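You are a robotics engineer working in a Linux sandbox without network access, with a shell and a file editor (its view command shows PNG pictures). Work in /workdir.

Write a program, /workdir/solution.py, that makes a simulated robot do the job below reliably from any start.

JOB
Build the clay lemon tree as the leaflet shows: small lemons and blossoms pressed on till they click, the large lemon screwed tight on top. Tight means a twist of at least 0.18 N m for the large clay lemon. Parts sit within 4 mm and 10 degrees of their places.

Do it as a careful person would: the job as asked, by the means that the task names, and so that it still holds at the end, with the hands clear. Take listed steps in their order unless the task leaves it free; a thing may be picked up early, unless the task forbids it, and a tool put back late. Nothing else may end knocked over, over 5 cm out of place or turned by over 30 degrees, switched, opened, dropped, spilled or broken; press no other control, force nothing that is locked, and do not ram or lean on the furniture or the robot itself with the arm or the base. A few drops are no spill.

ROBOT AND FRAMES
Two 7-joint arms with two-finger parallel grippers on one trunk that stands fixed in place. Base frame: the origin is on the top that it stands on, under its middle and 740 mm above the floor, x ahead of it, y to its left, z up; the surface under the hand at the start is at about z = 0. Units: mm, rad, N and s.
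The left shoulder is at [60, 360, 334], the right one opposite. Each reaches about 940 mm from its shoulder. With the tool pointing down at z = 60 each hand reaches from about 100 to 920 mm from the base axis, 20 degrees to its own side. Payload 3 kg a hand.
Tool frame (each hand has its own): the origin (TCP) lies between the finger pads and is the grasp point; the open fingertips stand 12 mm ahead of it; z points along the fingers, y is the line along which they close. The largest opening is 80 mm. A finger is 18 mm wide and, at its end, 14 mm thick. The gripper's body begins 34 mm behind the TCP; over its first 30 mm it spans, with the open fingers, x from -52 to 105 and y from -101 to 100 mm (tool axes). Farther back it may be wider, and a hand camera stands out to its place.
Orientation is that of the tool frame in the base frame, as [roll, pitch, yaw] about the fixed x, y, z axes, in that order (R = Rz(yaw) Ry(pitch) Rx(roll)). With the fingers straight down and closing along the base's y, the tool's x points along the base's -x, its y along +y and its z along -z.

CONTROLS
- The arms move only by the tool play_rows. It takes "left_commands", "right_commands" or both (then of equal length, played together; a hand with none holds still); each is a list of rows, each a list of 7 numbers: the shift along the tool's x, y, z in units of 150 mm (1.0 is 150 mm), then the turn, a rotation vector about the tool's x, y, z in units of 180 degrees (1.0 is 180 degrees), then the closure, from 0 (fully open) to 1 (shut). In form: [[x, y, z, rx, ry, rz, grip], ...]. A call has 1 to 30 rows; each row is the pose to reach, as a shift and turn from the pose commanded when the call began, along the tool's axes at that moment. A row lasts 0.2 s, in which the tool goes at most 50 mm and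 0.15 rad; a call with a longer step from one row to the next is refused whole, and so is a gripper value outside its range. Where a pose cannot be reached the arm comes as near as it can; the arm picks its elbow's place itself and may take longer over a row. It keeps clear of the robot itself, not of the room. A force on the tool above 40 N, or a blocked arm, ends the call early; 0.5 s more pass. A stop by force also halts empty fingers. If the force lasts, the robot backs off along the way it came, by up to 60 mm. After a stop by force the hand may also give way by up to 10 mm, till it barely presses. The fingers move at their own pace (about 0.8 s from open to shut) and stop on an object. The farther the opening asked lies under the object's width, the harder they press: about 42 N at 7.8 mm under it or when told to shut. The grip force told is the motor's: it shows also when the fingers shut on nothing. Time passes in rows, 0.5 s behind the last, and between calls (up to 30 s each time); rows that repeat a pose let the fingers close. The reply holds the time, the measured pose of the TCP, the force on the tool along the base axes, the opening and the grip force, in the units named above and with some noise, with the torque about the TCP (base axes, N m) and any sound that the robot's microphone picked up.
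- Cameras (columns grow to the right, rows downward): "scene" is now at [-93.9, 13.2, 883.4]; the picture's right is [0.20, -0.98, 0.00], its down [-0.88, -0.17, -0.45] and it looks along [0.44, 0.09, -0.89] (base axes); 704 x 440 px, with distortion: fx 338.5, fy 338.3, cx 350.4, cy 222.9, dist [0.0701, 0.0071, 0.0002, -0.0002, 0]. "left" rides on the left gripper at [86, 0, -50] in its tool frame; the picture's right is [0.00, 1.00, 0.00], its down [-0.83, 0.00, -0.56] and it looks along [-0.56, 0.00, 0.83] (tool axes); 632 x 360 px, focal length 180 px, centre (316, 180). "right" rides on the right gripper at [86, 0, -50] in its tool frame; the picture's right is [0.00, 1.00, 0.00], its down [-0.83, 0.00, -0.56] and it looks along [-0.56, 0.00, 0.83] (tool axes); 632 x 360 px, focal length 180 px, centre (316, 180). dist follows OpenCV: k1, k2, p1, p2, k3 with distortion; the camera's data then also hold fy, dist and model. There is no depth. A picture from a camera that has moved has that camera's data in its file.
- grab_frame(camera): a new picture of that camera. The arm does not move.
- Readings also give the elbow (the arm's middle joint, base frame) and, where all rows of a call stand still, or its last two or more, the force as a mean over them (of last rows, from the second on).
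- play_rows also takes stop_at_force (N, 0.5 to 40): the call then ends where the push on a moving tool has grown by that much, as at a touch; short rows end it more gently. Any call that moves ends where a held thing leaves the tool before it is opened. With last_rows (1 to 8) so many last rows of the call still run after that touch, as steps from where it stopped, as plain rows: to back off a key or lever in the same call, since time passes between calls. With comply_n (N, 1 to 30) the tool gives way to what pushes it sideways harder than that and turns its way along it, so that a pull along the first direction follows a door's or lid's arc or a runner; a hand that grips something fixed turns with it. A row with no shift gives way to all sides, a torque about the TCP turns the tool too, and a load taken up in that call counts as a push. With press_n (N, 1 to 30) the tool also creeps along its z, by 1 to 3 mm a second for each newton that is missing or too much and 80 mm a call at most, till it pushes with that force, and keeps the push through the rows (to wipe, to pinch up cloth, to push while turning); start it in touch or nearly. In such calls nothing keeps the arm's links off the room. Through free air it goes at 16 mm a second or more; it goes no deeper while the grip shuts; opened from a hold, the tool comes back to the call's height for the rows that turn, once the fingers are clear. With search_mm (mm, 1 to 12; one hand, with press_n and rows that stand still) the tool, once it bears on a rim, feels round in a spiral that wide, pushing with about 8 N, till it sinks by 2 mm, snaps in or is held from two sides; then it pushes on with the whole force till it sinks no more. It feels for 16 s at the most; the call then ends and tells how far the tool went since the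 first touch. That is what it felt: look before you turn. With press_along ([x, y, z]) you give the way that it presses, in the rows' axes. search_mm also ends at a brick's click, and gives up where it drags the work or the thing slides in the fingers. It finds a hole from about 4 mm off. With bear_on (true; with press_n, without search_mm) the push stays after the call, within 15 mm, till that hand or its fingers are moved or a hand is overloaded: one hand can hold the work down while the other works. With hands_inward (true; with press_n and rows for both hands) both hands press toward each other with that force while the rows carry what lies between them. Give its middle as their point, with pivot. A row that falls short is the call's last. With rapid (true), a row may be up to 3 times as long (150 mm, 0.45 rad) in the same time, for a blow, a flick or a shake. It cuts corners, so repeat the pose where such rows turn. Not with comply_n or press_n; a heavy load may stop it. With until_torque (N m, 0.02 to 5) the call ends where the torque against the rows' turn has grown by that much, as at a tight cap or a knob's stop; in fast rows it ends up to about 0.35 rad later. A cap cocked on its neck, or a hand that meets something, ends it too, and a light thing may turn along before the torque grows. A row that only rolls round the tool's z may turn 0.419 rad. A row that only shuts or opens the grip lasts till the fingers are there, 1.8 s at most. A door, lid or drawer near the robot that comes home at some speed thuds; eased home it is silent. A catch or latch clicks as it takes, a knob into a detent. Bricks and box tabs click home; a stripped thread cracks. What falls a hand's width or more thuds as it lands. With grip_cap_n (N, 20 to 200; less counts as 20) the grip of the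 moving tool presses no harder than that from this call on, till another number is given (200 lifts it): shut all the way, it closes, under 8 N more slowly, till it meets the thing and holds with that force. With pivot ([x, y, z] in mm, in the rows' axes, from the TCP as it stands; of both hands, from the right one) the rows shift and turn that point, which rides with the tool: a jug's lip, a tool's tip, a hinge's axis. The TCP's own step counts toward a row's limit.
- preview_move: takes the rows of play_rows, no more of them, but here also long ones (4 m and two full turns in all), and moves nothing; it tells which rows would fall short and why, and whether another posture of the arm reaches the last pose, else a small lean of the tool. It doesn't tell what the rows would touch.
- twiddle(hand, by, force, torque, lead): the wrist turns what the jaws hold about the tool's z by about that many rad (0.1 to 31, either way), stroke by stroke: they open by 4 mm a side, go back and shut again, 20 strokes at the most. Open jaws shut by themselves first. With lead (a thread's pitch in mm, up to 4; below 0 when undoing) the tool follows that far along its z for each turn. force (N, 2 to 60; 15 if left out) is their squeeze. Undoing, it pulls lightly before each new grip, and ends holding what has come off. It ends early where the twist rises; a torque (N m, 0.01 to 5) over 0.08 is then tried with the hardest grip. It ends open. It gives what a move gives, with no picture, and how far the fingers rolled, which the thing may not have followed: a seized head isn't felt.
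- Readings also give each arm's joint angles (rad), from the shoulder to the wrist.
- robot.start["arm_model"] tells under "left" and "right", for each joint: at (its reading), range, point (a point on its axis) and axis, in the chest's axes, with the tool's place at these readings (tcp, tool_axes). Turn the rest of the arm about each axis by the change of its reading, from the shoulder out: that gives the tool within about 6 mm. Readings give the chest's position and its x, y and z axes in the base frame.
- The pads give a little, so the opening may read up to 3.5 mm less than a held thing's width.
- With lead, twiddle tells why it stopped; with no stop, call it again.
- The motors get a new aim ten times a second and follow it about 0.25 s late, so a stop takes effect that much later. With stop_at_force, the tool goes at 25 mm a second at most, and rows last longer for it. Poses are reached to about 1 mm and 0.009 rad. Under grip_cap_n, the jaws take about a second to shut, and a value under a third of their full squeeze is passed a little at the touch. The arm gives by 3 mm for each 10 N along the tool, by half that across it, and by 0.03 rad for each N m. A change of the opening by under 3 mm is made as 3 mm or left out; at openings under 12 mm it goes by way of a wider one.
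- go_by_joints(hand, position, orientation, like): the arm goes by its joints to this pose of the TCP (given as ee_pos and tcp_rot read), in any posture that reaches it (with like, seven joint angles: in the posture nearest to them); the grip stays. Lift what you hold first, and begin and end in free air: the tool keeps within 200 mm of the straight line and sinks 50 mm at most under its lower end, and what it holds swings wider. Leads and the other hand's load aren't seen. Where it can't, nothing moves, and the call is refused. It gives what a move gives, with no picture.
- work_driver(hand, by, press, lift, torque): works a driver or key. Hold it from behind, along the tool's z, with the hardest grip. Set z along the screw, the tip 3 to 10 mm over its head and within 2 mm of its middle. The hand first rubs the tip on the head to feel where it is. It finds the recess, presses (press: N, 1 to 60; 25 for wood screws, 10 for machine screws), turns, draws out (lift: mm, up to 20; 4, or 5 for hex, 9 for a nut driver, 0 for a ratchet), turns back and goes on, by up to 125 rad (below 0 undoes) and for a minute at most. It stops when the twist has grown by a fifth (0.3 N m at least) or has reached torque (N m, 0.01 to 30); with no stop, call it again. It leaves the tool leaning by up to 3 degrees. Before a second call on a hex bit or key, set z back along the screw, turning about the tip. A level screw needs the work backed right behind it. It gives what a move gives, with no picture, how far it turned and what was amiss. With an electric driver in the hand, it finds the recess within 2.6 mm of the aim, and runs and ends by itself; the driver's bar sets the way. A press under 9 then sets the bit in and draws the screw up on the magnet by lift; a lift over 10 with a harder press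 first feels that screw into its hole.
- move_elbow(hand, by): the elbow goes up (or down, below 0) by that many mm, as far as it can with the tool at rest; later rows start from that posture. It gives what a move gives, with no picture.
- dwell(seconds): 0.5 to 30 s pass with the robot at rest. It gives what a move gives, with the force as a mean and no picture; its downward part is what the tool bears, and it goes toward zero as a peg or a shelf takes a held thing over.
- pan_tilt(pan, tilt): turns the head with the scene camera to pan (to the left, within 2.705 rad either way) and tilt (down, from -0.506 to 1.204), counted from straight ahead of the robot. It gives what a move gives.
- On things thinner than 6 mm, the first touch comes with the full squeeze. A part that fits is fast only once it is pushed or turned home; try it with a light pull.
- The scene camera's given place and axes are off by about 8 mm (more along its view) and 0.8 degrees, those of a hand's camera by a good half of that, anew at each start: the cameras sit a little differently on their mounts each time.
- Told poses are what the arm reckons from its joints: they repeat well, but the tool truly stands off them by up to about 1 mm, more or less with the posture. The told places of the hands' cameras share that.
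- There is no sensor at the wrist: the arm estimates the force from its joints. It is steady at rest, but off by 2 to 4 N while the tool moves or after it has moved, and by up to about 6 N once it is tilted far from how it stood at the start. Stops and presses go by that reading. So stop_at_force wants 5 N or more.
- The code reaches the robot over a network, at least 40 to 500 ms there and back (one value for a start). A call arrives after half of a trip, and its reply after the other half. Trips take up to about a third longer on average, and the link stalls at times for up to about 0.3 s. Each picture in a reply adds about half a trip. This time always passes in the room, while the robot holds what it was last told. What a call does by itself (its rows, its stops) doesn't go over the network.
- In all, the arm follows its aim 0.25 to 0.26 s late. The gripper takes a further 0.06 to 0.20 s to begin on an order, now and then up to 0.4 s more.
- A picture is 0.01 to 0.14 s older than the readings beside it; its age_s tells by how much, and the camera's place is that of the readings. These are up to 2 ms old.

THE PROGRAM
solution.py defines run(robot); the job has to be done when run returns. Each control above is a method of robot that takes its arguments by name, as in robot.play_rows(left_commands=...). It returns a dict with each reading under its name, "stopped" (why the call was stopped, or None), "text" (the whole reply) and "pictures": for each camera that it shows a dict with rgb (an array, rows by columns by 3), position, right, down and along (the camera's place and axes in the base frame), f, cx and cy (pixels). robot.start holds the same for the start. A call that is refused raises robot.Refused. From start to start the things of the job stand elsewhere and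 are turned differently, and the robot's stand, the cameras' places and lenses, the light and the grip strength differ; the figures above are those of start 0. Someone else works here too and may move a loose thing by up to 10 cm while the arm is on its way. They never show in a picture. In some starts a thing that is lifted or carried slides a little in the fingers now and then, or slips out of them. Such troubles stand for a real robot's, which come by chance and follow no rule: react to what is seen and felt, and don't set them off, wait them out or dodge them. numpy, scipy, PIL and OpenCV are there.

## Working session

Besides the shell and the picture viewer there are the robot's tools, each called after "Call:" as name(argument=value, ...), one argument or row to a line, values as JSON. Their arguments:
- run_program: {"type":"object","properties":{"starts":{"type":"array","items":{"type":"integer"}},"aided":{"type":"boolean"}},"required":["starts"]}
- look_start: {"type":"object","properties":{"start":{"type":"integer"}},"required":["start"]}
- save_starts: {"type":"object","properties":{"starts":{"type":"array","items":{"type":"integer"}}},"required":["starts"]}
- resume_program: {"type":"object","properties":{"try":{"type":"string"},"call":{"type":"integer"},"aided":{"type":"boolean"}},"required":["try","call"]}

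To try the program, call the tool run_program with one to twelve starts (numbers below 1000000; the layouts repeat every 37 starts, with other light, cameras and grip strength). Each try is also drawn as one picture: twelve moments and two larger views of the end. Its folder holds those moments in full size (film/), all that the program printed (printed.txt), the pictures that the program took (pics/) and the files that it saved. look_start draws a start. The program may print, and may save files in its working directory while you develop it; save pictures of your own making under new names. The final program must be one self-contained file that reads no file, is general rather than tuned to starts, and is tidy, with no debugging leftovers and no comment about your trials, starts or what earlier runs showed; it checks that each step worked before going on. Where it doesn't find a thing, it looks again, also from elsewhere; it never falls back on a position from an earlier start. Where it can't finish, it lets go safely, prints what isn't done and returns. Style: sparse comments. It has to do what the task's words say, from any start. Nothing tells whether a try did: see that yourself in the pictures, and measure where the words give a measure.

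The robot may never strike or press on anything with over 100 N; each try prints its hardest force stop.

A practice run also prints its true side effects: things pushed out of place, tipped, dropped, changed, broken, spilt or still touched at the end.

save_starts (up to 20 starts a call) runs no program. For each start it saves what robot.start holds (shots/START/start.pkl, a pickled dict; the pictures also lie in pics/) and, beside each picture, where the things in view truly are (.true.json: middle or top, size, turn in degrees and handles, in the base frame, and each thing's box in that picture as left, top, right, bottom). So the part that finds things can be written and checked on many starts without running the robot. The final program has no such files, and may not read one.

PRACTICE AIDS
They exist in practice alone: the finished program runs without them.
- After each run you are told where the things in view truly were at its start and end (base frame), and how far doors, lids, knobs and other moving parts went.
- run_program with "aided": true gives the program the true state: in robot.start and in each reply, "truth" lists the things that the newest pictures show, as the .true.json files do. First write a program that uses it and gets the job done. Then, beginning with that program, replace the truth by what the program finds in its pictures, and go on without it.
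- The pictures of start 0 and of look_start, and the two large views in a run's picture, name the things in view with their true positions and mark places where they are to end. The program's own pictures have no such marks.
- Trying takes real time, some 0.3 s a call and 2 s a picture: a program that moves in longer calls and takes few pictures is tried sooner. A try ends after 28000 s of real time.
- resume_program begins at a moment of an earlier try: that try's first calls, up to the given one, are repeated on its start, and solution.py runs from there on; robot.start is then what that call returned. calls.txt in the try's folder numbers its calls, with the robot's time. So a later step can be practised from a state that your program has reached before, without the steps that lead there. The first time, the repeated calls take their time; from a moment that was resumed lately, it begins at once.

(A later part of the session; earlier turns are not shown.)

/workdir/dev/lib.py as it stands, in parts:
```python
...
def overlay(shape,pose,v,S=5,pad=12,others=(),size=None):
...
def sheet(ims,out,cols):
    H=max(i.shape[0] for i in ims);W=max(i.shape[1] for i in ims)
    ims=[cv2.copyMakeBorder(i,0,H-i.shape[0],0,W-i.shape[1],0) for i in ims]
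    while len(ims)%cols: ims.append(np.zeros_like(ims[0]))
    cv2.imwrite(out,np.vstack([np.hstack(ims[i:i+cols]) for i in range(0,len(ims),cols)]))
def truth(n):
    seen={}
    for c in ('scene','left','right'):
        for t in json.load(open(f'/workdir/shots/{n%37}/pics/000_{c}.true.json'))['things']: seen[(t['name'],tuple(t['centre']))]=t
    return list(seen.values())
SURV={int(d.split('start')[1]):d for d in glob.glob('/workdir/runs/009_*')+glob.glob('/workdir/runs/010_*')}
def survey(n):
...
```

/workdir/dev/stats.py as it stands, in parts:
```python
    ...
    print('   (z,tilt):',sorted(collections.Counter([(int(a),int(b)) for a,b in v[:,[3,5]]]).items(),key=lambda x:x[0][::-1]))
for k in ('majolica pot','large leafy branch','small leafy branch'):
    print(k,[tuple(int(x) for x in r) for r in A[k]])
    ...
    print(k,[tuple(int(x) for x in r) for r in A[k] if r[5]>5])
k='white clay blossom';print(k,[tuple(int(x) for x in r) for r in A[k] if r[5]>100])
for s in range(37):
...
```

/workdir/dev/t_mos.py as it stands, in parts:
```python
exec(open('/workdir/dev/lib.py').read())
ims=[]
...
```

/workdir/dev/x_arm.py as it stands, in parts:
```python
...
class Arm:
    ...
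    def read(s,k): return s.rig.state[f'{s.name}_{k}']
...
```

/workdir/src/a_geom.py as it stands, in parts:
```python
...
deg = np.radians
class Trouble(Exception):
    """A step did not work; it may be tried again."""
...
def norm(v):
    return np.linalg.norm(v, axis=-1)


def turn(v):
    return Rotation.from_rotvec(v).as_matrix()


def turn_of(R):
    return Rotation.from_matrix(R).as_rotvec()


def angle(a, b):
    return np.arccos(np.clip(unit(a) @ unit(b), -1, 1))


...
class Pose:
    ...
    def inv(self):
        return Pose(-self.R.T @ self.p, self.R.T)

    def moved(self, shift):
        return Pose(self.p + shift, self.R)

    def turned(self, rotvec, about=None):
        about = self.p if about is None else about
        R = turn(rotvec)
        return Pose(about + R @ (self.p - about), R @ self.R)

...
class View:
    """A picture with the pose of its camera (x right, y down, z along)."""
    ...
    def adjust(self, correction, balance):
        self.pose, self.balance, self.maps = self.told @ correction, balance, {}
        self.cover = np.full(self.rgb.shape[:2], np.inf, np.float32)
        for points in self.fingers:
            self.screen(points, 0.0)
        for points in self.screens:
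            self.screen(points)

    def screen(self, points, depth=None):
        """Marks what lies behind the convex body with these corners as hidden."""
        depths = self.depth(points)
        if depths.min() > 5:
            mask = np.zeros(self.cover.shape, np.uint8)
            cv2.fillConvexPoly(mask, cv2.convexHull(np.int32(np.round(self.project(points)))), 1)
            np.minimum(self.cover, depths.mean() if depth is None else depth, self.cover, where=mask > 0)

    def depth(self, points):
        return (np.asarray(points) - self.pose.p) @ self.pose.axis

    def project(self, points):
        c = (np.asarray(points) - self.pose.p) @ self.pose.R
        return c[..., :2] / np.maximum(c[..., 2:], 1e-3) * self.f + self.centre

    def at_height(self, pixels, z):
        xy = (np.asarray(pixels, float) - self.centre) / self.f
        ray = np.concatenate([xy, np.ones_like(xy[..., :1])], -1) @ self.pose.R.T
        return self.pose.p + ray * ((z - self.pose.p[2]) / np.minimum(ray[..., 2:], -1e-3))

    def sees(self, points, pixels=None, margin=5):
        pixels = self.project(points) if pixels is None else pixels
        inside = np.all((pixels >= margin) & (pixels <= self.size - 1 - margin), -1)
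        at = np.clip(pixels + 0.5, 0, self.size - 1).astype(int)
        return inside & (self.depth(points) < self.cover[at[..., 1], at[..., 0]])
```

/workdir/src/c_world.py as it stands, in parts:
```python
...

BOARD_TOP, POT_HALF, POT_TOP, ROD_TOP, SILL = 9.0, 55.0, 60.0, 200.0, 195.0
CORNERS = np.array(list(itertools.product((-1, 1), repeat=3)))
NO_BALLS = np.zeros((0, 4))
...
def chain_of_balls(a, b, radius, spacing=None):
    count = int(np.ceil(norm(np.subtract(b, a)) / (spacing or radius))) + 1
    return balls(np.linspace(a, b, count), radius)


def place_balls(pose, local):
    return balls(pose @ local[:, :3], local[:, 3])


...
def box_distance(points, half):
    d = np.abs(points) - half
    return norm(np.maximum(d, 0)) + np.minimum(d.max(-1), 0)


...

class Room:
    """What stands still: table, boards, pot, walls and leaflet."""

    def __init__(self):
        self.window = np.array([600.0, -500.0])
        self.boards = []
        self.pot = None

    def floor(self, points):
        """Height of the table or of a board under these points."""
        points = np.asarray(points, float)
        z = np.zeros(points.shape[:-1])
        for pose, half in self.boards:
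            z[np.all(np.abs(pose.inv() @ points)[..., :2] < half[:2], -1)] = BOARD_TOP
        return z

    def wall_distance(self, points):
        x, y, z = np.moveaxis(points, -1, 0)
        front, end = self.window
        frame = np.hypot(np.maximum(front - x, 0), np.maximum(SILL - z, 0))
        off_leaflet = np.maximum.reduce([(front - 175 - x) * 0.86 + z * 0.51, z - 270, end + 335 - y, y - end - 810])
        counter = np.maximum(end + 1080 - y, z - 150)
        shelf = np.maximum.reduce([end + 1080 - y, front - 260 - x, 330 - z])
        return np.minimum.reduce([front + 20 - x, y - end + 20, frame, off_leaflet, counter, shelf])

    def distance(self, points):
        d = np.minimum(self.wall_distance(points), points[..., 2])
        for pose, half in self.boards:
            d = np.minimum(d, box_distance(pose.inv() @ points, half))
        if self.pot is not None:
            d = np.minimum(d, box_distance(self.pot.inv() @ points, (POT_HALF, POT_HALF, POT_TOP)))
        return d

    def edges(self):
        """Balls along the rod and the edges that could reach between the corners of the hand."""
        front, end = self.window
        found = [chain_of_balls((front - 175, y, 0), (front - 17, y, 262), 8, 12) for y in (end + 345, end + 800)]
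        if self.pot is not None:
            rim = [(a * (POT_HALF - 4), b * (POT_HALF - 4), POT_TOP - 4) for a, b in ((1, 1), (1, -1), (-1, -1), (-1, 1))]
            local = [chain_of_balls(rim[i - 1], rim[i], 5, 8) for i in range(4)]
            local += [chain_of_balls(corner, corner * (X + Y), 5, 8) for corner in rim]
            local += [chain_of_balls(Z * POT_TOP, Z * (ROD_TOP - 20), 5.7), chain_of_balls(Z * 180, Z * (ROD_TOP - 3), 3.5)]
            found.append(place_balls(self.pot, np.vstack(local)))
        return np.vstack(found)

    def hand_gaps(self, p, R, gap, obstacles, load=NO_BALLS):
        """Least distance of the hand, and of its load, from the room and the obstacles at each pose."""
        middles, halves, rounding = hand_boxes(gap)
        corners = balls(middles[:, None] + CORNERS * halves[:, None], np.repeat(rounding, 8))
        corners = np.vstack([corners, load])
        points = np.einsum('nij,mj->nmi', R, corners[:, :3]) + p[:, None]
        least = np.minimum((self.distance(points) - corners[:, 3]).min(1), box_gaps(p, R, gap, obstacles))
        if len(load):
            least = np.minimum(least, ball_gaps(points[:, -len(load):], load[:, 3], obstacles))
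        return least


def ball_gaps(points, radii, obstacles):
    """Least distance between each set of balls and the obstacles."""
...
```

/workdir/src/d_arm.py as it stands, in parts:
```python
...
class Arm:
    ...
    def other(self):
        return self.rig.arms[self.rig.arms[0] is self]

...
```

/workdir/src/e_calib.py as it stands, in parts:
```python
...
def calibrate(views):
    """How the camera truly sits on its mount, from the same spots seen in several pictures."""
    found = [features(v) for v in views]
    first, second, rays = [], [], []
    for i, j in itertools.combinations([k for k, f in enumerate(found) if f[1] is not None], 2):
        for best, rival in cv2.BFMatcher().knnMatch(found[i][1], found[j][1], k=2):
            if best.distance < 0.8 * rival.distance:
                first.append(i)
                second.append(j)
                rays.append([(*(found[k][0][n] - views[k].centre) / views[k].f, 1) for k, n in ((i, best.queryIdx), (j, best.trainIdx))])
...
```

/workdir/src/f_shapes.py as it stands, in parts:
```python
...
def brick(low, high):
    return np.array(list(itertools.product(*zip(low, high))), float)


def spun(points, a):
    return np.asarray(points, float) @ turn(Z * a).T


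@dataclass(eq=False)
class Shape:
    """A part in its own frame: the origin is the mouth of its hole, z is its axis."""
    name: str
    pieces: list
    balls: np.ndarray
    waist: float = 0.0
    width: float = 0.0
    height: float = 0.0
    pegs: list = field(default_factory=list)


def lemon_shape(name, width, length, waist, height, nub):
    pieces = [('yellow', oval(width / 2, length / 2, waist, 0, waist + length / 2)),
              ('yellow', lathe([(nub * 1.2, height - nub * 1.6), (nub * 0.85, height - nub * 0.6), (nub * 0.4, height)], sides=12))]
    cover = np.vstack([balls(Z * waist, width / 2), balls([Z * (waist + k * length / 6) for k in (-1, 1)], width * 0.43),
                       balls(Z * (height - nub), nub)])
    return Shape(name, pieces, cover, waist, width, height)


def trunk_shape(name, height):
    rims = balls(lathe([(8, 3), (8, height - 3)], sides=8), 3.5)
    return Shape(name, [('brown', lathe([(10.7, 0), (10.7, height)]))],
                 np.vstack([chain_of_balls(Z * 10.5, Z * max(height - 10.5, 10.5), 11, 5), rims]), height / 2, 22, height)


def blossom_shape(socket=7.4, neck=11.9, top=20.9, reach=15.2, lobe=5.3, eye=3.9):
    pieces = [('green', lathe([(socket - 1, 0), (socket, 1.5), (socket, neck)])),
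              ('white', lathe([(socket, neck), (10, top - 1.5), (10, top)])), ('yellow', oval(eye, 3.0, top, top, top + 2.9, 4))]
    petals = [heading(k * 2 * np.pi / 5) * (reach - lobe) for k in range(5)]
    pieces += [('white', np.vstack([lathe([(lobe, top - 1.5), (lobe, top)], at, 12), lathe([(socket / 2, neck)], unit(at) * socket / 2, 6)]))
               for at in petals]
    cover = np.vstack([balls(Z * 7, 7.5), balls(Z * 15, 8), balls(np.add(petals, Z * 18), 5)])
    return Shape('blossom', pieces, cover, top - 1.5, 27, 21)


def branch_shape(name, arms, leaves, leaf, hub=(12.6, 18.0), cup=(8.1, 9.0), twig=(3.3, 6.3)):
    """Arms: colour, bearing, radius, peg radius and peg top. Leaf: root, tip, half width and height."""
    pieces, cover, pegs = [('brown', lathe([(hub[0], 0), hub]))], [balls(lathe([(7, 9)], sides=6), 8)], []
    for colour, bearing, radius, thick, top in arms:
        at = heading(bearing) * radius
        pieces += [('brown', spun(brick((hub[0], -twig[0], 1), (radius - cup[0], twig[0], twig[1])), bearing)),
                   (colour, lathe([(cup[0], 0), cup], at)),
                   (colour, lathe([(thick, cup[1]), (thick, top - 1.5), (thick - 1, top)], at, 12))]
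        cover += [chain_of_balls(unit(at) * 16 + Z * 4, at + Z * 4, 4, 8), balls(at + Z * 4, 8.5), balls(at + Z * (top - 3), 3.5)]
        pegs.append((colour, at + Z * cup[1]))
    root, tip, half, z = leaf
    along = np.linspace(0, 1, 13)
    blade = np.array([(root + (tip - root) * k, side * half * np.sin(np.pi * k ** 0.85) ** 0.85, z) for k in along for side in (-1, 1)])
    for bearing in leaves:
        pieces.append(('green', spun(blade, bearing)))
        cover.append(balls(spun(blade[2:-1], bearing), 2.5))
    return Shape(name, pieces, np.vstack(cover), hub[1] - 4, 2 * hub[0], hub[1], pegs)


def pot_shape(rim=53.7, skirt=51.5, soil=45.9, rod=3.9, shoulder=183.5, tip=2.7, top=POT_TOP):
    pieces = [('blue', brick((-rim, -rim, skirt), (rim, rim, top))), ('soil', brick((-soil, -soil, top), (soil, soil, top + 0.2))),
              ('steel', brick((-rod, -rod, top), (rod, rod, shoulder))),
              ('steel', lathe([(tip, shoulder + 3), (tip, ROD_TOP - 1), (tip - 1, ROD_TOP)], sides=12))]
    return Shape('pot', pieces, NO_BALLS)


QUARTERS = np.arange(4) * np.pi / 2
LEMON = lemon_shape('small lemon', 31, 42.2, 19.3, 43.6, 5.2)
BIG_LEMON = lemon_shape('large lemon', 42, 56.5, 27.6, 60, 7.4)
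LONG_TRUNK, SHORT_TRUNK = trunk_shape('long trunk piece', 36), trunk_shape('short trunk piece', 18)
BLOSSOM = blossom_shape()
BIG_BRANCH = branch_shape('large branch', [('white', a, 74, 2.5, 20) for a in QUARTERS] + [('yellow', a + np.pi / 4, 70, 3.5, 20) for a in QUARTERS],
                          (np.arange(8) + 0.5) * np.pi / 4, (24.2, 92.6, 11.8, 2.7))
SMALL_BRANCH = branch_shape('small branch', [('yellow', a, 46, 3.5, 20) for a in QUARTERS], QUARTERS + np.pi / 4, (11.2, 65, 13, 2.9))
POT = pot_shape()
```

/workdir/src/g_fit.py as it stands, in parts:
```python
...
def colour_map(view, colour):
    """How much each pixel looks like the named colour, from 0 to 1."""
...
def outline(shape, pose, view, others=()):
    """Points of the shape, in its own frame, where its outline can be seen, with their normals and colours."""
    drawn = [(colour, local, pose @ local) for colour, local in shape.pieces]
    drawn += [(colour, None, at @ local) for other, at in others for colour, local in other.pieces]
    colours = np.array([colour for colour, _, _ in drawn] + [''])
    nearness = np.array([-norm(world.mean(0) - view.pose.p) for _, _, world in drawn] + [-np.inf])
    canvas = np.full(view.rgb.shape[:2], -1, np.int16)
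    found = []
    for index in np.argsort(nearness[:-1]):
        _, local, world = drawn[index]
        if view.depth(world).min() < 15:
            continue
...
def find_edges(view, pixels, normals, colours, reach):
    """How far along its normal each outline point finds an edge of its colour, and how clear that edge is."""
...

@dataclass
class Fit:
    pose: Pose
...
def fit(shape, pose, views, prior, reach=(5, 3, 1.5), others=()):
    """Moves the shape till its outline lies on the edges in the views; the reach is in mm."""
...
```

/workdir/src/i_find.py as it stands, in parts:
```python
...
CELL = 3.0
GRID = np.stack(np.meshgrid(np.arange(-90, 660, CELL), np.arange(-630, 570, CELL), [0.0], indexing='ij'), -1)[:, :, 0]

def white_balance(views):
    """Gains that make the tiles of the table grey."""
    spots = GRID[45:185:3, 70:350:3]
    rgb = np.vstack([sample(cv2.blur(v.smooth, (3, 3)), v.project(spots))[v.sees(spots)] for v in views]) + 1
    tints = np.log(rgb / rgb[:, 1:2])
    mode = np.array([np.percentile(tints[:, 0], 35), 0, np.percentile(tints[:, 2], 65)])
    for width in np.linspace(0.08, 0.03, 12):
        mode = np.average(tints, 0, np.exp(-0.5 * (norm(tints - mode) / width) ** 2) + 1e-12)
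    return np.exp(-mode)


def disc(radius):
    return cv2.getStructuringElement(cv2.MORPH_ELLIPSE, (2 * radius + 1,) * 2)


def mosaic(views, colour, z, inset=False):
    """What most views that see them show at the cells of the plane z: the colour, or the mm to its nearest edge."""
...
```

View /tmp/m.png

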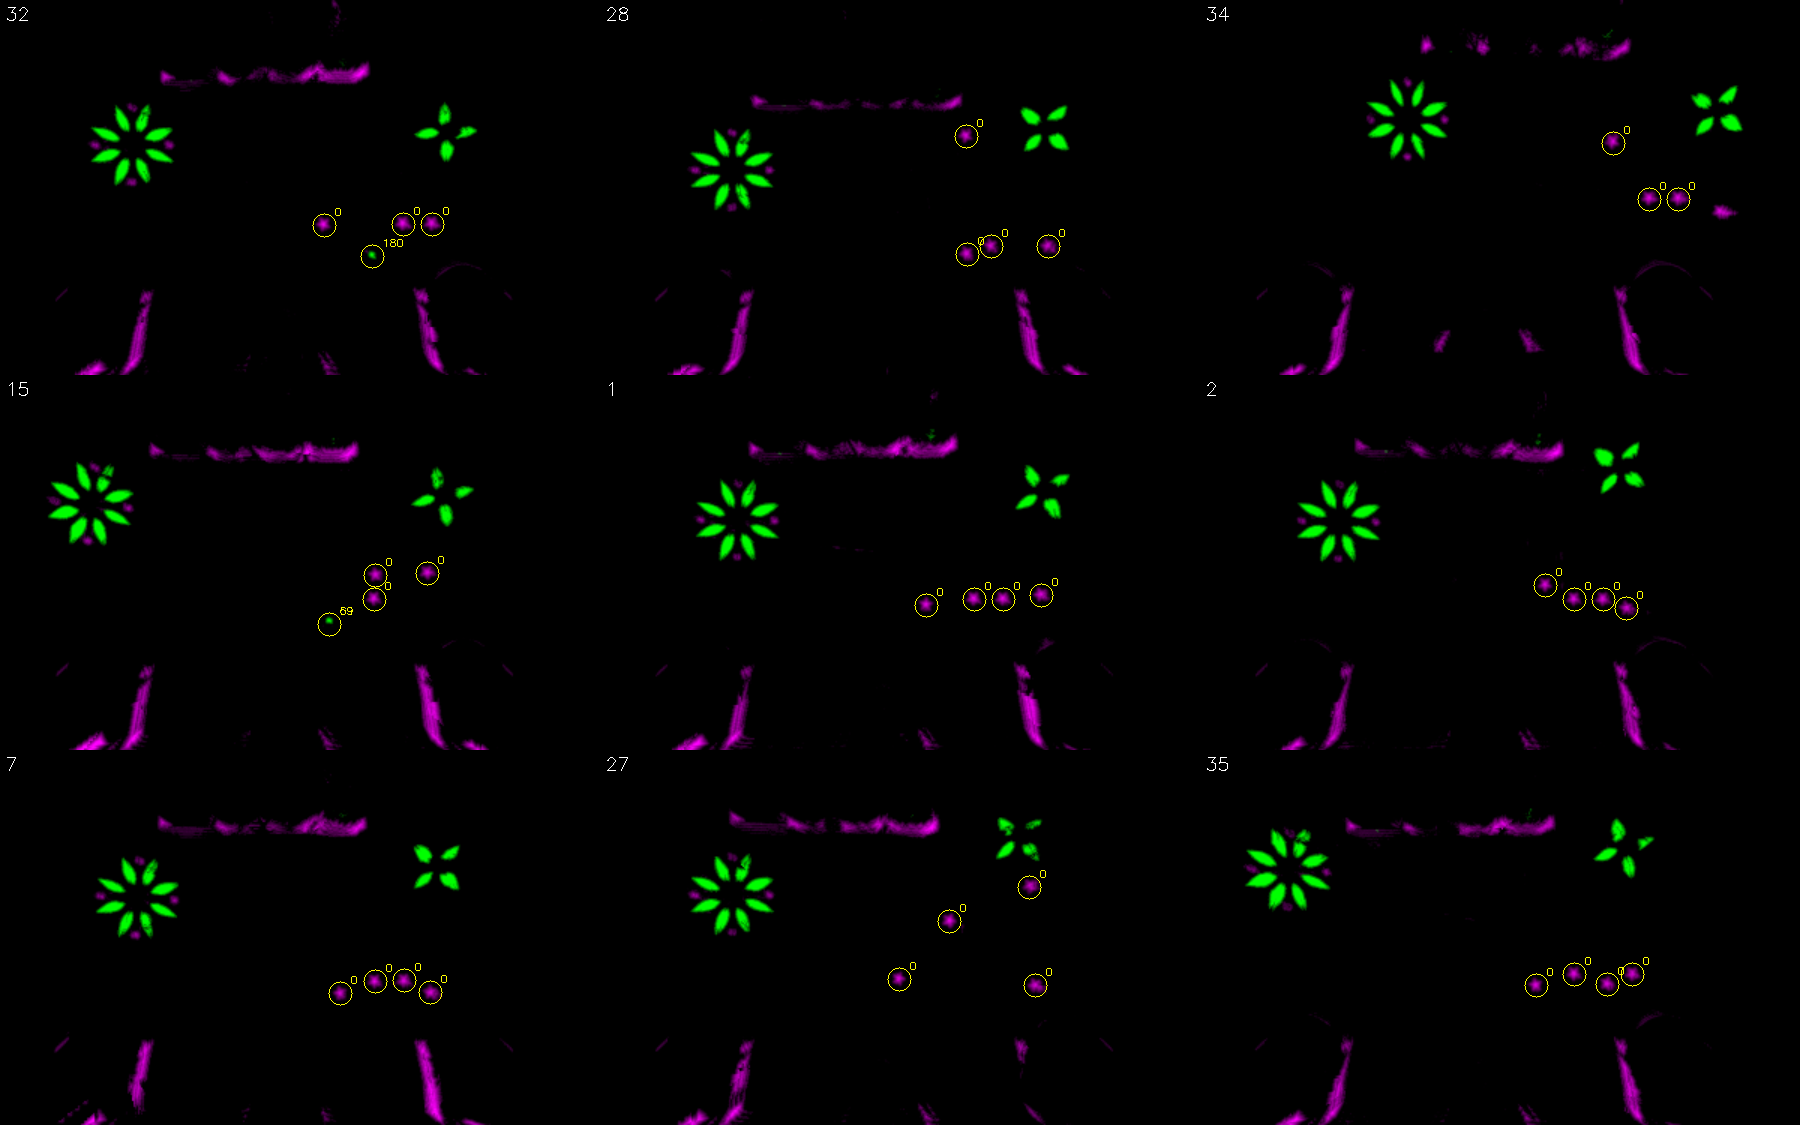

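```bash
cd /workdir && python3 - <<'E'
s=open('src/f_shapes.py').read()
s=s.replace('''    pegs: list = field(default_factory=list)
''','''    tilts: tuple = (0,)
    pegs: list = field(default_factory=list)

    @property
    def points(self):
        return np.vstack([points for _, points in self.pieces])
''')
s=s.replace("return Shape(name, pieces, cover, waist, width, height)","return Shape(name, pieces, cover, waist, width, height, (0, 88))")
s=s.replace("height / 2, 22, height)","height / 2, 22, height, (0, 90))")
s=s.replace("top - 1.5, 27, 21)","top - 1.5, 28, 21, (0, 68, 180))")
s=s.replace("hub[1], pegs)","hub[1], pegs=pegs)")
s=s.replace('''QUARTERS =''','''def board_shape(half, pegs, thick):
    """The origin lies on the table; pegs are given from the middle."""
    cover = np.vstack([chain_of_balls((x, y, BOARD_TOP + 2), (x, y, BOARD_TOP + 8), thick) for x, y in pegs])
    return Shape('board', [('wood', brick((-half[0], -half[1], 0), (*half, BOARD_TOP)))], cover)


QUARTERS =''')
s=s.rstrip()+'''
BOARDS = [board_shape((144.5, 120), [(-112.5, y) for y in (87, 29, -29, -87)], 4.0),
          board_shape((144.5, 129), [(x, y) for x in (-116.5, -58.5, -0.5, 57.5) for y in (86, 28, -30, -88) if x < -50 or y > 0], 3.0)]
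KIT = {BIG_BRANCH: 1, SMALL_BRANCH: 1, BIG_LEMON: 1, LEMON: 8, BLOSSOM: 4, LONG_TRUNK: 2, SHORT_TRUNK: 1}


@dataclass(eq=False)
class Part:
    shape: Shape
    pose: Pose
    score: float = 0.0

    @property
    def centre(self):
        return self.pose @ (Z * self.shape.waist)

    @property
    def balls(self):
        return place_balls(self.pose, self.shape.balls)

    @property
    def tilt(self):
        return angle(self.pose.axis, Z)

'''
open('src/f_shapes.py','w').write(s)
s=open('src/h_plan.py').read()
i=s.index('@dataclass(eq=False)\nclass Part'); j=s.index('@dataclass\nclass Option')
s=s[:i]+s[j:]
open('src/h_plan.py','w').write(s)
s=open('src/g_fit.py').read()
i=s.index('@dataclass\nclass Fit'); 
s=s[:i]+'''def fit(part, views, shift, tilt, spin=1.0, reach=(5, 3, 1.5), others=()):
    """The part, moved till its outline lies on the edges in the views, with a score from 0 to 1.

    It is expected within about that shift (mm, by axis), tilt and spin (rad); edges are sought within the reach (mm).
    """
    shape, pose = part.shape, part.pose
    centre = Z * shape.waist

    def strain(at):
        twist = part.pose.R.T @ turn_of(at.R @ part.pose.R.T)
        return np.concatenate([(at @ centre - part.centre) / shift, twist / (tilt, tilt, spin)])

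    def misses(at):
        return np.concatenate([(view.project(at @ points) * normals).sum(1) - edge for view, points, normals, edge, *_ in seen])

    def nudged(step):
        return pose.turned(step[:3] / 30, pose @ centre).moved(step[3:])

    for distance in reach:
        seen = []
        for view in views:
            points, normals, colours = outline(shape, pose, view, others)
            if len(points):
                pixels = view.project(pose @ points)
                width = np.clip(np.round(distance * view.f / max(view.depth(pose @ centre), 30)), 2, 24)
                found, weight = find_edges(view, pixels, normals, colours, width)
                seen.append((view, points, normals, (pixels * normals).sum(1) + found, weight, np.full(len(found), width)))
        if not seen:
            return Part(shape, pose)
        weight, width = (np.concatenate([s[k] for s in seen]) for k in (4, 5))
        miss, off = misses(pose), strain(pose)
        trials = [nudged(step) for step in np.eye(6) * 0.05]
        J = np.column_stack([misses(t) - miss for t in trials]) / 0.05
        K = np.column_stack([strain(t) - off for t in trials]) / 0.05
        step = np.zeros(6)
        for tolerance in (0.8, 0.45, 0.25, 0.25):
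            trust = weight / (1 + ((miss + J @ step) / (width * tolerance)) ** 2) ** 2
            step = -np.linalg.solve(J.T * trust @ J + K.T @ K + 0.02 * np.eye(6), J.T * trust @ miss + K.T @ off)
        pose = nudged(step)
    return Part(shape, pose, float(np.sum(weight * np.exp(-0.5 * (misses(pose) / 0.7) ** 2)) / (len(weight) + 10)))

'''
s=s.replace("drawn += [(colour, None, at @ local) for other, at in others for colour, local in other.pieces]","drawn += [(colour, None, other.pose @ local) for other in others for colour, local in other.shape.pieces]")
open('src/g_fit.py','w').write(s)
E
cat >> src/i_find.py <<'E'


def find_window(view):
    """The front and the right end of the blue window frame, from the head's picture."""
    blue = cv2.morphologyEx(np.uint8(colour_map(view, 'blue') > 0.5), cv2.MORPH_OPEN, disc(3))
    x, y, _ = view.at_height(np.argwhere(blue)[:, ::-1], SILL).T
    frame = (x > 520) & (x < 800) & (y < 0)
    if frame.sum() < 300:
        raise Trouble('the window is not in view')
    front = np.percentile(x[frame], 3)
    return np.array([front, np.percentile(y[frame & (x < front + 20)], 1)])


def best_match(views, shape, heights, yaws, allowed=True):
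    """The level pose at which the shape, seen from above, best matches the mosaics of these colours."""
    half = int(np.abs(shape.points[:, :2]).max() * 1.42 / CELL) + 3
    layers = {colour: mosaic(views, colour, z) * allowed for colour, z in heights.items()}
    best = -np.inf, None
    for yaw in yaws:
        canvas = np.full((2 * half + 1,) * 2, -1, np.int16)
        for index, (_, points) in enumerate(shape.pieces):
            cv2.fillConvexPoly(canvas, cv2.convexHull(np.int32((spun(points, yaw)[:, 1::-1] / CELL + half) * 8)), index, shift=3)
        colours = np.array([colour for colour, _ in shape.pieces] + [''])[canvas]
        score = 0
        for colour, layer in layers.items():
            wanted = np.uint8(colours == colour)
            score = score + cv2.filter2D(np.float32(layer), -1, 1.5 * wanted - 0.5 * cv2.dilate(wanted, disc(3)), borderType=cv2.BORDER_CONSTANT)
        if score.max() > best[0]:
            best = score.max(), Pose(GRID[np.unravel_index(score.argmax(), score.shape)], turn(Z * yaw))
    return best[1]


def find_pot(views):
    pose = best_match(views, POT, {'blue': POT_TOP}, deg(np.arange(0, 90, 5)), GRID[..., 0] > 100)
    return fit(Part(POT, pose), views, (8, 8, 0.5), 0.002, 0.2, (6, 4, 2, 1.5))


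def find_boards(views, room):
    found = []
    for shape, side in zip(BOARDS, (1, -1)):
        allowed = (side * (GRID[..., 1] - room.window[1] - 560) > 0) & (room.wall_distance(GRID + Z * BOARD_TOP) > 0)
        pose = best_match(views, shape, {'wood': BOARD_TOP}, deg(np.arange(-32, 33, 2)), allowed)
        found.append(fit(Part(shape, pose), views, (6, 6, 0.2), 0.001, 0.05, (6, 4, 3)))
    return found


def rest_pose(shape, spot, tilt, bearing):
    """The part with its waist over the spot and its lowest point at the spot's height."""
    R = turn(Z * bearing) @ turn(Y * deg(tilt))
    return Pose(spot - R[:, 2] * shape.waist * (X + Y) - Z * (shape.points @ R[2]).min(), R)


def identify(shape, spot, views, others=(), guesses=()):
    """The best fit among the ways in which the shape may rest on that spot."""
    guesses = list(guesses)
    for tilt in shape.tilts:
        if tilt % 180:
            bearings = np.arange(4 if tilt == 90 else 8) * np.pi / 4
        else:
            bearings = deg([0, 24, 48] if shape is BLOSSOM else [0])
        guesses += [rest_pose(shape, spot, tilt, bearing) for bearing in bearings]
    views = sorted((v for v in views if v.sees(spot + Z * 15)), key=lambda v: norm(v.pose.p - spot))[:7]
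    others = [other for other in others if norm(other.centre - spot) < 45 + np.abs(other.shape.points).max()]
    rough = sorted((fit(Part(shape, pose), views[:4], (6, 6, 2), 0.25, 0.5, (7, 4), others) for pose in guesses), key=lambda p: -p.score)
    return max((fit(part, views, (4, 4, 1.5), 0.2, 0.5, (3, 2, 1.5), others) for part in rough[:4]), key=lambda p: p.score)


SIGNS = [('yellow', (16, 24, 31), 7.0, (LEMON, BIG_LEMON)), ('brown', (10, 20), 4.0, (LONG_TRUNK, SHORT_TRUNK)),
         ('bright', (12, 20, 29), 4.5, (BLOSSOM,)), ('green', (8, 16), 2.5, (BLOSSOM,))]


def overlap(a, b):
    return ball_gaps(a.balls[None, :, :3], a.balls[:, 3], b.balls)[0] < -7


def find_parts(views, room, wanted):
    """The loose parts that the views show, as many of each shape as are wanted."""
    x, y = GRID[..., 0], np.abs(GRID[..., 1]) - 360
    free = (room.distance(GRID + Z * 20) > 6) & (np.hypot(x - 60, y) > 72) & ((x > 92) | (np.abs(y) > 95))
    free &= (np.hypot(x - 10, y + 360) > 55) & (x > room.window[0] - 735)
    found = []
    for shape in (BIG_BRANCH, SMALL_BRANCH):
        if wanted[shape]:
            pose = best_match(views, shape, {'green': 10, 'yellow': 18}, deg(np.arange(0, 90, 5)), free)
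            branch = fit(Part(shape, pose.moved(Z * room.floor(pose.p))), views, (6, 6, 5), 0.1, 0.2, (7, 5, 3, 2, 1.5))
            if branch.score > 0.25:
                found.append(branch)
    taken = np.vstack([branch.balls for branch in found] + [balls(Z * 1e3, 0)])
    candidates = []
    for colour, heights, least, shapes in SIGNS:
        shapes = [shape for shape in shapes if wanted[shape]]
        if not shapes:
            continue
        strength = np.max([mosaic(views, colour, z, True) for z in heights], 0) * free
        strength = cv2.GaussianBlur(strength, (0, 0), 0.7)
        peaks = (strength > least) & (strength == cv2.dilate(strength, disc(5)))
        spots = [GRID[peaks][i] for i in np.argsort(-strength[peaks])]
        spots = [spot for spot in spots if (norm(taken[:, :2] - spot[:2]) - taken[:, 3]).min() > 5]
        for spot in spots[:sum(wanted[shape] for shape in shapes) + 4]:
            candidates += [identify(shape, spot + Z * room.floor(spot), views) for shape in shapes]
    for part in sorted(candidates, key=lambda p: -p.score):
        needed = sum(p.shape is part.shape for p in found) < wanted[part.shape]
        if needed and part.score > 0.2 and not any(overlap(part, p) for p in found):
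            found.append(part)
    return found, candidates
E
cat > dev/t_find.py <<'E'
exec(open('/workdir/dev/lib.py').read())
NM={LEMON:'small clay lemon',BLOSSOM:'white clay blossom',LONG_TRUNK:'long trunk piece',SHORT_TRUNK:'short trunk piece',BIG_BRANCH:'large leafy branch',SMALL_BRANCH:'small leafy branch',BIG_LEMON:'x'}
def report(parts,tr):
    tr=[t for t in tr if 'pot' not in t['name']]
    for p in parts:
        c=p.pose@(Z*{BIG_BRANCH:10,SMALL_BRANCH:10}.get(p.shape,p.shape.height/2)); m=[t for t in tr if norm(c-t['centre'])<12 and t['name']==NM[p.shape]]
        tl=np.degrees(p.tilt)
        if m:
            tr.remove(m[0]); e=c-m[0]['centre']; dt=tl-m[0]['tilt']
            if 'trunk' in p.shape.name: dt=min(tl,180-tl)-min(m[0]['tilt'],180-m[0]['tilt'])
            if norm(e)>2.2 or abs(dt)>8 or p.score<.4: print('   ',p.shape.name,c.round(),'err',e.round(1),'tilt',round(tl),m[0]['tilt'],round(p.score,2))
        elif p.score<.5 or p.shape not in(LEMON,BIG_LEMON): print('    unlisted',p.shape.name,c.round(),round(tl),round(p.score,2))
    for t in tr: print('    MISSED',t['name'],t['centre'],t['tilt'])
for n in map(int,sys.argv[1:]):
    t0=time.time(); sv=View(pickle.load(open(SURV[n]+'/scene.pkl','rb'))['pictures']['scene']) if os.path.exists(SURV[n]+'/scene.pkl') else None
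    sv.adjust(Pose(),white_balance([sv])); room=Room(); room.window=find_window(sv); p0=find_pot([sv])
    vs=survey(n); pot=find_pot(vs); room.pot=pot.pose
    for v in vs: v.screen(pot.pose@POT.pieces[0][1]*1); v.screen(pot.pose@brick((-50,-50,0),(50,50,55)))
    bs=find_boards(vs,room); room.boards=[(b.pose,b.shape.points.max(0)) for b in bs]
    tp=[t for t in truth(n) if 'pot' in t['name']][0]
    print(n,'window',room.window.round(),'scene pot',(p0.pose.p-pot.pose.p).round(),round(p0.score,2),'pot',(pot.pose.p-tp['centre'])[:2].round(1),round((np.degrees(pot.pose.yaw)-tp['yaw']+45)%90-45,1),round(pot.score,2),'boards',[(*b.pose.p[:2].round(1).tolist(),round(float(np.degrees(b.pose.yaw)),1),round(b.score,2)) for b in bs],round(time.time()-t0,1))
    t0=time.time(); parts,cands=find_parts(vs,room,KIT); print('  ',len(parts),'found',len(cands),'cands',round(time.time()-t0,1),'s; best rejected',[(c.shape.name,round(c.score,2)) for c in sorted(cands,key=lambda c:-c.score) if not any(overlap(c,p) for p in parts)][:2])
    report(parts,truth(n))
E
python3 dev/t_find.py 32 28 34 2>&1 | tail -50
```

```text
32 window [ 680. -531.] scene pot [6. 0. 1.] 0.76 pot [ 0.4 -0.4] -0.0 0.7 boards [(328.2, 303.3, 0.1, 0.72), (328.5, -207.2, 0.0, 0.55)] 1.4
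   18 found 44 cands 10.3 s; best rejected [('blossom', 0.27), ('blossom', 0.27)]
    unlisted blossom [492. 115.   5.] 54 0.3
    MISSED white clay blossom [148.0, -175.0, 11.0] 180
28 window [ 633. -518.] scene pot [12. -0.  1.] 0.83 pot [0.4 0.1] -0.5 0.76 boards [(278.4, 303.8, 0.0, 0.76), (278.3, -207.0, -0.1, 0.61)] 1.4
   18 found 40 cands 9.9 s; best rejected [('blossom', 0.28), ('blossom', 0.26)]
    unlisted long trunk piece [173. 376.  26.] 0 0.81
34 window [ 676. -645.] scene pot [-19.   9.   0.] 0.6 pot [ 0.6 -0. ] 0.3 0.74 boards [(378.9, 152.9, 0.0, 0.7), (378.8, -357.3, -0.0, 0.61)] 1.3
   17 found 46 cands 9.6 s; best rejected [('long trunk piece', 0.25), ('long trunk piece', 0.23)]
    unlisted blossom [ 236. -472.   19.] 3 0.61
    unlisted long trunk piece [-55. 252.  10.] 89 0.31
    unlisted long trunk piece [ -55. -251.   10.] 91 0.3
    MISSED long trunk piece [266.0, 240.0, 27.0] 0
    MISSED long trunk piece [306.0, 172.0, 27.0] 0
    MISSED short trunk piece [306.0, 218.0, 18.0] 0
```

```bash
cd /workdir && python3 - <<'E'
s=open('src/i_find.py').read()
i=s.index('def find_window'); j=s.index('def best_match')
s=s[:i]+'''def find_window(views):
    """The front and the right end of the blue window frame."""
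    found = []
    for view in views:
        blue = cv2.morphologyEx(np.uint8((colour_map(view, 'blue') > 0.5) & (view.cover > 0)), cv2.MORPH_OPEN, disc(2))
        x, y, _ = view.at_height(np.argwhere(blue)[:, ::-1], SILL).T
        frame = (x > 540) & (x < 800) & (y < -330)
        if frame.sum() > 300:
            front = np.percentile(x[frame], 2)
            found.append((front, np.percentile(y[frame & (x < front + 20)], 1)))
    if not found:
        raise Trouble('the window is not in view')
    print(np.round(found))
    return np.array([np.median(found, 0)[0], np.min(found, 0)[1]])


'''+s[j:]
open('src/i_find.py','w').write(s)
E
cat > dev/t.py <<'E'
exec(open('/workdir/dev/lib.py').read())
for n in SURV:
    print(n); print(find_window(survey(n)).round())
vs=survey(32); spot=np.array([148.,-175,0])
vv=sorted((v for v in vs if v.sees(spot + Z * 15)), key=lambda v: norm(v.pose.p - spot))[:7]
p=identify(BLOSSOM,spot,vs); print(p.centre,np.degrees(p.tilt),p.score)
for b in (0,24,48):
    q=fit(Part(BLOSSOM,rest_pose(BLOSSOM,spot-Z*2,180,deg(b))),vv,(4,4,1.5),.2,.5,(4,3,2,1.5)); print(q.centre,np.degrees(q.tilt),q.score)
sheet([overlay(BLOSSOM,x.pose,v,size=240,pad=6) for x in (p,q) for v in vv],'/tmp/m.png',7)
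E
python3 dev/t.py 2>&1 | tr '\n' ' '
```

```text
34 [[ 737. -498.]] [ 737. -498.] 28 [[ 650. -359.]  [ 620. -440.]  [ 619. -365.]] [ 620. -440.] 2 [[ 680. -390.]  [ 676. -472.]] [ 678. -472.] 32 [[ 680. -407.]  [ 674. -483.]] [ 677. -483.] 7 [[ 679. -378.]  [ 681. -476.]  [ 681. -436.]] [ 681. -476.] 27 [[ 689. -406.]  [ 681. -485.]] [ 685. -485.] 15 [[ 689. -415.]  [ 680. -482.]] [ 685. -482.] 35 [[ 683. -387.]  [ 680. -468.]] [ 681. -468.] 1 [[ 682. -406.]  [ 678. -514.]] [ 680. -514.] [ 148.45582674 -175.64415631    1.19218787] 176.92424252915325 0.5468343777009284 [ 148.29871539 -175.50350244    1.34090233] 175.76553083667258 0.5364634583563683 [ 148.34035659 -175.41540523    1.41547751] 175.6232664440336 0.54461527332713 [ 149.41160536 -175.54158083    1.04370699] 177.19702016048495 0.5052803149001398 
```

```bash
cd /workdir && python3 - <<'E'
s=open('src/i_find.py').read()
i=s.index('def find_window'); j=s.index('def best_match')
s=s[:i]+'''def find_corner(views):
    """The near edge and the left edge of the tiled top."""
    tiles = mosaic(views, 'steel', 0.0) - 0.5
    x, y = GRID[:, 0, 0], GRID[0, :, 1]
    across = tiles[x < 100][:, (np.abs(y) > 90) & (np.abs(y) < 240)].mean(1)
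    along = tiles[(x > 250) & (x < 550)][:, y > 330].mean(0)
    return np.array([x[np.cumsum(across).argmin()], y[y > 330][np.cumsum(along - 0.1 * (along < 0)).argmax()]]) + CELL / 2


'''+s[j:]
s=s.replace("np.arange(-90, 660, CELL), np.arange(-630, 570, CELL)","np.arange(-180, 690, CELL), np.arange(-690, 690, CELL)").replace("GRID[45:185:3, 70:350:3]","GRID[75:215:3, 90:370:3]")
open('src/i_find.py','w').write(s)
E
cat > dev/t.py <<'E'
exec(open('/workdir/dev/lib.py').read())
ims=[]
for n in SURV:
    sv=View(pickle.load(open(SURV[n]+'/scene.pkl','rb'))['pictures']['scene']); sv.adjust(Pose(),white_balance([sv])); vs=survey(n)
    print(n,find_corner([sv]),find_corner(vs))
    if n in(28,32,34): ims+=[(mosaic(v,'steel',0.)[::-1,::-1]*255).astype(np.uint8) for v in([sv],vs)]
sheet(ims,'/tmp/m.png',2)
vs=survey(32)
for z in (8,16): print(mosaic(vs,'green',z,True)[105:114,168:176].round(1))
E
python3 dev/t.py 2>&1
```

```text
34 [-64.5 499.5] [-52.5 502.5]
28 [-136.5  649.5] [-151.5  652.5]
2 [-112.5  637.5] [-103.5  649.5]
32 [-103.5  661.5] [-100.5  652.5]
7 [-106.5  640.5] [-103.5  649.5]
27 [-100.5  655.5] [-100.5  649.5]
15 [-100.5  649.5] [-100.5  649.5]
35 [-100.5  676.5] [-103.5  649.5]
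1 [-118.5  658.5] [-100.5  649.5]
[[0.  0.  0.  0.  0.  0.  0.  0. ]
 [0.  0.  0.  0.  0.  0.  0.  0. ]
 [0.  1.5 1.7 0.7 0.6 0.  0.  0. ]
 [0.  1.7 4.2 3.8 3.1 1.6 0.  0. ]
 [0.  1.1 3.2 5.5 5.  2.8 0.2 0. ]
 [0.  0.  2.  4.4 4.7 2.5 0.2 0. ]
 [0.  0.  1.  2.5 2.2 1.5 0.  0. ]
 [0.  0.  0.  0.  0.  0.  0.  0. ]
 [0.  0.  0.  0.  0.  0.  0.  0. ]]
[[0.  0.  0.  0.  0.  0.  0.  0. ]
 [0.  0.  0.  0.  0.  0.  0.  0. ]
 [0.  0.  0.  1.4 0.2 0.  0.  0. ]
 [0.  0.1 1.4 3.2 2.9 2.  0.2 0. ]
 [0.  0.9 3.2 4.9 5.5 3.7 1.3 0. ]
 [0.  1.3 3.5 5.8 7.  4.2 1.7 0. ]
 [0.  0.6 2.8 3.9 4.6 3.2 0.9 0. ]
 [0.  0.  0.3 1.2 1.6 1.7 0.2 0. ]
 [0.  0.  0.  0.  0.  0.  0.  0. ]]
```

```bash
cd /workdir && python3 - <<'E'
s=open('src/f_shapes.py').read()
s=s.replace("cover.append(balls(spun(blade[2:-1], bearing), 2.5))","cover.append(balls(spun(np.vstack([blade[2:-1], blade[4:-4:2] * (1, 0, 1)]), bearing), 2.5))")
open('src/f_shapes.py','w').write(s)
s=open('src/c_world.py').read()
i=s.index('class Room:'); j=s.index("    def hand_gaps(self, p, R, gap, obstacles, load=NO_BALLS):")
s=s[:i]+'''class Room:
    """What stands still: the tiled top with its near left corner, the walls, the leaflet, the boards and the pot."""

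    def __init__(self):
        self.corner = np.array([-150.0, 650.0, 0.0])
        self.boards = []
        self.pot = None

    def floor(self, points):
        """Height of the table or of a board under these points."""
        z = np.zeros(np.shape(points)[:-1])
        for board in self.boards:
            z[np.all(np.abs(board.pose.inv() @ points)[..., :2] < board.shape.half[:2], -1)] = BOARD_TOP
        return z

    def wall_distance(self, points):
        x, y, z = np.moveaxis(points - self.corner, -1, 0)
        window = np.hypot(np.maximum(757 - x, 0), np.maximum(195 - z, 0))
        leaflet = np.maximum.reduce([(585 - x) * 0.86 + z * 0.51, z - 270, -822 - y, y + 360])
        counter = np.maximum(-40 - y, z - 150)
        shelf = np.maximum.reduce([-80 - y, 500 - x, 330 - z])
        return np.minimum.reduce([778 - x, y + 1182, window, leaflet, counter, shelf])

    def distance(self, points):
        d = np.minimum(self.wall_distance(points), points[..., 2])
        for board in self.boards:
            d = np.minimum(d, box_distance(board.pose.inv() @ points, board.shape.half))
        if self.pot:
            d = np.minimum(d, box_distance(self.pot.pose.inv() @ points, (POT_HALF, POT_HALF, POT_TOP)))
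        return d

    def edges(self):
        """Balls along the rod, the pegs and the edges that could reach between the corners of the hand."""
        leaflet = [chain_of_balls(self.corner + (585, y, 0), self.corner + (740, y, 262), 8, 12) for y in (-816, -366)]
        return np.vstack(leaflet + [part.balls for part in self.boards + [self.pot] if part])

'''+s[j:]
s=s.replace("BOARD_TOP, POT_HALF, POT_TOP, ROD_TOP, SILL = 9.0, 55.0, 60.0, 200.0, 195.0","BOARD_TOP, POT_HALF, POT_TOP, ROD_TOP = 9.0, 55.0, 60.0, 200.0")
open('src/c_world.py','w').write(s)
s=open('src/f_shapes.py').read()
s=s.replace('''    return Shape('pot', pieces, NO_BALLS)''','''    corners = [np.array([a * (rim - 3), b * (rim - 3), top - 4]) for a, b in ((1, 1), (1, -1), (-1, -1), (-1, 1))]
    cover = [chain_of_balls(corner, end, 5, 8) for i, corner in enumerate(corners) for end in (corners[i - 1], corner * (X + Y))]
    cover += [chain_of_balls(Z * top, Z * (shoulder - 3), 5.7), chain_of_balls(Z * shoulder, Z * (ROD_TOP - 3), 3.5)]
    return Shape('pot', pieces, np.vstack(cover))''')
s=s.replace('''    @property
    def points(self):
        return np.vstack([points for _, points in self.pieces])
''','''    def __post_init__(self):
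        self.points = np.vstack([points for _, points in self.pieces])
        self.half = np.abs(self.points).max(0)
''')
open('src/f_shapes.py','w').write(s)
s=open('src/i_find.py').read()
s=s.replace("y[y > 330][np.cumsum(along - 0.1 * (along < 0)).argmax()]]) + CELL / 2","y[y > 330][np.cumsum(along).argmax()], 0.0])")
s=s.replace("np.abs(shape.points[:, :2]).max() * 1.42","norm(shape.half[:2])").replace("np.abs(other.shape.points).max()","other.shape.half.max()")
s=s.replace("side * (GRID[..., 1] - room.window[1] - 560) > 0","side * (GRID[..., 1] - room.corner[1] + 600) > 0")
s=s.replace("(x > room.window[0] - 735)","(x > room.corner[0] + 3)")
open('src/i_find.py','w').write(s)
s=open('dev/t_find.py').read()
s=s.replace("room.window=find_window(sv); ","").replace("room.pot=pot.pose","room.pot=pot; room.corner=find_corner(vs)").replace("room.boards=[(b.pose,b.shape.points.max(0)) for b in bs]","room.boards=bs").replace("'window',room.window.round()","room.corner.round()")
open('dev/t_find.py','w').write(s)
E
(python3 dev/t_find.py 32 28 34 15 > /tmp/o1 2>&1 &  python3 dev/t_find.py 1 2 7 27 35 > /tmp/o2 2>&1; wait; sleep 5; cat /tmp/o1 /tmp/o2)
```

```text
32 [-102.  651.    0.] scene pot [6. 0. 1.] 0.76 pot [ 0.4 -0.4] -0.0 0.7 boards [(328.2, 303.3, 0.1, 0.72), (328.5, -207.2, 0.0, 0.55)] 1.9
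   16 found 37 cands 8.6 s; best rejected [('long trunk piece', 0.2), ('short trunk piece', 0.18)]
    unlisted long trunk piece [-103.  138.   11.] 91 0.2
    MISSED long trunk piece [250.0, 342.0, 27.0] 0
    MISSED long trunk piece [272.0, 453.0, 11.0] 90
    MISSED short trunk piece [354.0, 460.0, 9.0] 0
28 [-153.  651.    0.] scene pot [12. -0.  1.] 0.83 pot [0.4 0.1] -0.5 0.76 boards [(278.4, 303.8, 0.0, 0.76), (278.3, -207.0, -0.1, 0.61)] 1.7
   17 found 36 cands 7.9 s; best rejected [('long trunk piece', 0.2), ('long trunk piece', 0.19)]
    unlisted long trunk piece [-153.  137.   12.] 89 0.23
    unlisted long trunk piece [-151.  -14.   12.] 87 0.21
    MISSED long trunk piece [353.0, 479.0, 18.0] 0
    MISSED short trunk piece [281.0, 460.0, 9.0] 0
34 [-54. 501.   0.] scene pot [-19.   9.   0.] 0.6 pot [ 0.6 -0. ] 0.3 0.74 boards [(378.9, 152.9, 0.0, 0.7), (378.8, -357.3, -0.0, 0.61)] 1.7
   17 found 38 cands 8.5 s; best rejected [('long trunk piece', 0.25), ('long trunk piece', 0.23)]
    unlisted blossom [ 236. -472.   19.] 3 0.61
    unlisted long trunk piece [-54. 250.  11.] 88 0.32
    unlisted long trunk piece [ -54. -250.   11.] 90 0.3
    MISSED long trunk piece [266.0, 240.0, 27.0] 0
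    MISSED long trunk piece [306.0, 172.0, 27.0] 0
    MISSED short trunk piece [306.0, 218.0, 18.0] 0
15 [-102.  648.    0.] scene pot [-2.  2.  1.] 0.76 pot [ 0.6 -0.7] -0.4 0.72 boards [(328.1, 302.9, 0.3, 0.5), (328.6, -207.3, 0.1, 0.58)] 1.7
   16 found 37 cands 8.0 s; best rejected [('long trunk piece', 0.19), ('long trunk piece', 0.19)]
    blossom [167. -90.   9.] err [ 5.  -1.1 -0.9] tilt 169 69 0.33
    unlisted long trunk piece [-103. -145.   12.] 90 0.2
    MISSED long trunk piece [223.0, 462.0, 18.0] 0
    MISSED long trunk piece [256.0, 340.0, 27.0] 0
    MISSED short trunk piece [269.0, 435.0, 13.0] 28
1 [-102.  648.    0.] scene pot [-16.   7.   1.] 0.71 pot [-0.3  0.1] 0.2 0.71 boards [(328.0, 293.6, -0.9, 0.62), (327.6, -207.2, 0.1, 0.56)] 1.9
   16 found 37 cands 8.7 s; best rejected [('blossom', 0.17), ('long trunk piece', 0.15)]
    MISSED long trunk piece [217.0, 324.0, 27.0] 0
    MISSED short trunk piece [366.0, 431.0, 11.0] 90
2 [-105.  648.    0.] scene pot [ -6. -11.   1.] 0.78 pot [-0.7 -0.5] -0.2 0.79 boards [(325.4, 291.6, -1.1, 0.72), (327.3, -207.3, -0.1, 0.65)] 1.7
   17 found 37 cands 8.2 s; best rejected [('long trunk piece', 0.24), ('long trunk piece', 0.24)]
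    unlisted long trunk piece [-105. -232.   12.] 93 0.28
    unlisted long trunk piece [-104.  138.   12.] 87 0.26
    MISSED long trunk piece [228.0, 406.0, 27.0] 0
    MISSED long trunk piece [243.0, 316.0, 27.0] 0
    MISSED short trunk piece [213.0, 264.0, 18.0] 0
7 [-105.  648.    0.] scene pot [-4. -8.  0.] 0.78 pot [ 0.  -0.3] 0.0 0.72 boards [(322.3, 295.6, -3.1, 0.71), (313.3, -205.9, 1.6, 0.53)] 1.7
   18 found 36 cands 8.0 s; best rejected [('long trunk piece', 0.21), ('long trunk piece', 0.2)]
    long trunk piece [307. 454.  16.] err [ 0.7  1.2 -2. ] tilt 1 0 0.81
    unlisted long trunk piece [-55. -13.  11.] 100 0.21
    MISSED long trunk piece [239.0, 312.0, 27.0] 0
27 [-102.  648.    0.] scene pot [0. 6. 1.] 0.76 pot [ 1.  -0.4] -0.4 0.69 boards [(328.3, 303.2, 0.2, 0.56), (328.5, -208.5, -0.1, 0.46)] 1.7
   17 found 38 cands 8.5 s; best rejected [('blossom', 0.24), ('long trunk piece', 0.23)]
    small branch [ 483. -269.   16.] err [ 1.7 -1.3 -1.5] tilt 8 8 0.59
    small lemon [ 340. -234.   23.] err [ 0.2 -1.1 -2.2] tilt 85 84 0.81
    small lemon [ 251. -308.   23.] err [-0.5 -1.2 -2.1] tilt 86 84 0.72
    small lemon [437. -93.  23.] err [ 1.1 -1.2 -1.9] tilt 85 84 0.71
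    unlisted long trunk piece [-54. -13.  11.] 102 0.24
    MISSED long trunk piece [376.0, 417.0, 27.0] 0
    MISSED short trunk piece [219.0, 295.0, 18.0] 0
35 [-105.  648.    0.] scene pot [ 5. 18.  0.] 0.76 pot [ 0.4 -0.4] -0.5 0.71 boards [(328.7, 303.6, -0.1, 0.63), (328.0, -208.0, -0.1, 0.59)] 1.7
   17 found 37 cands 8.4 s; best rejected [('short trunk piece', 0.16), ('long trunk piece', 0.15)]
    unlisted long trunk piece [-104.  254.   11.] 88 0.28
    unlisted long trunk piece [-105.  141.   11.] 88 0.26
    MISSED long trunk piece [261.0, 462.0, 18.0] 0
    MISSED long trunk piece [238.0, 351.0, 27.0] 0
    MISSED short trunk piece [238.0, 275.0, 18.0] 0
```

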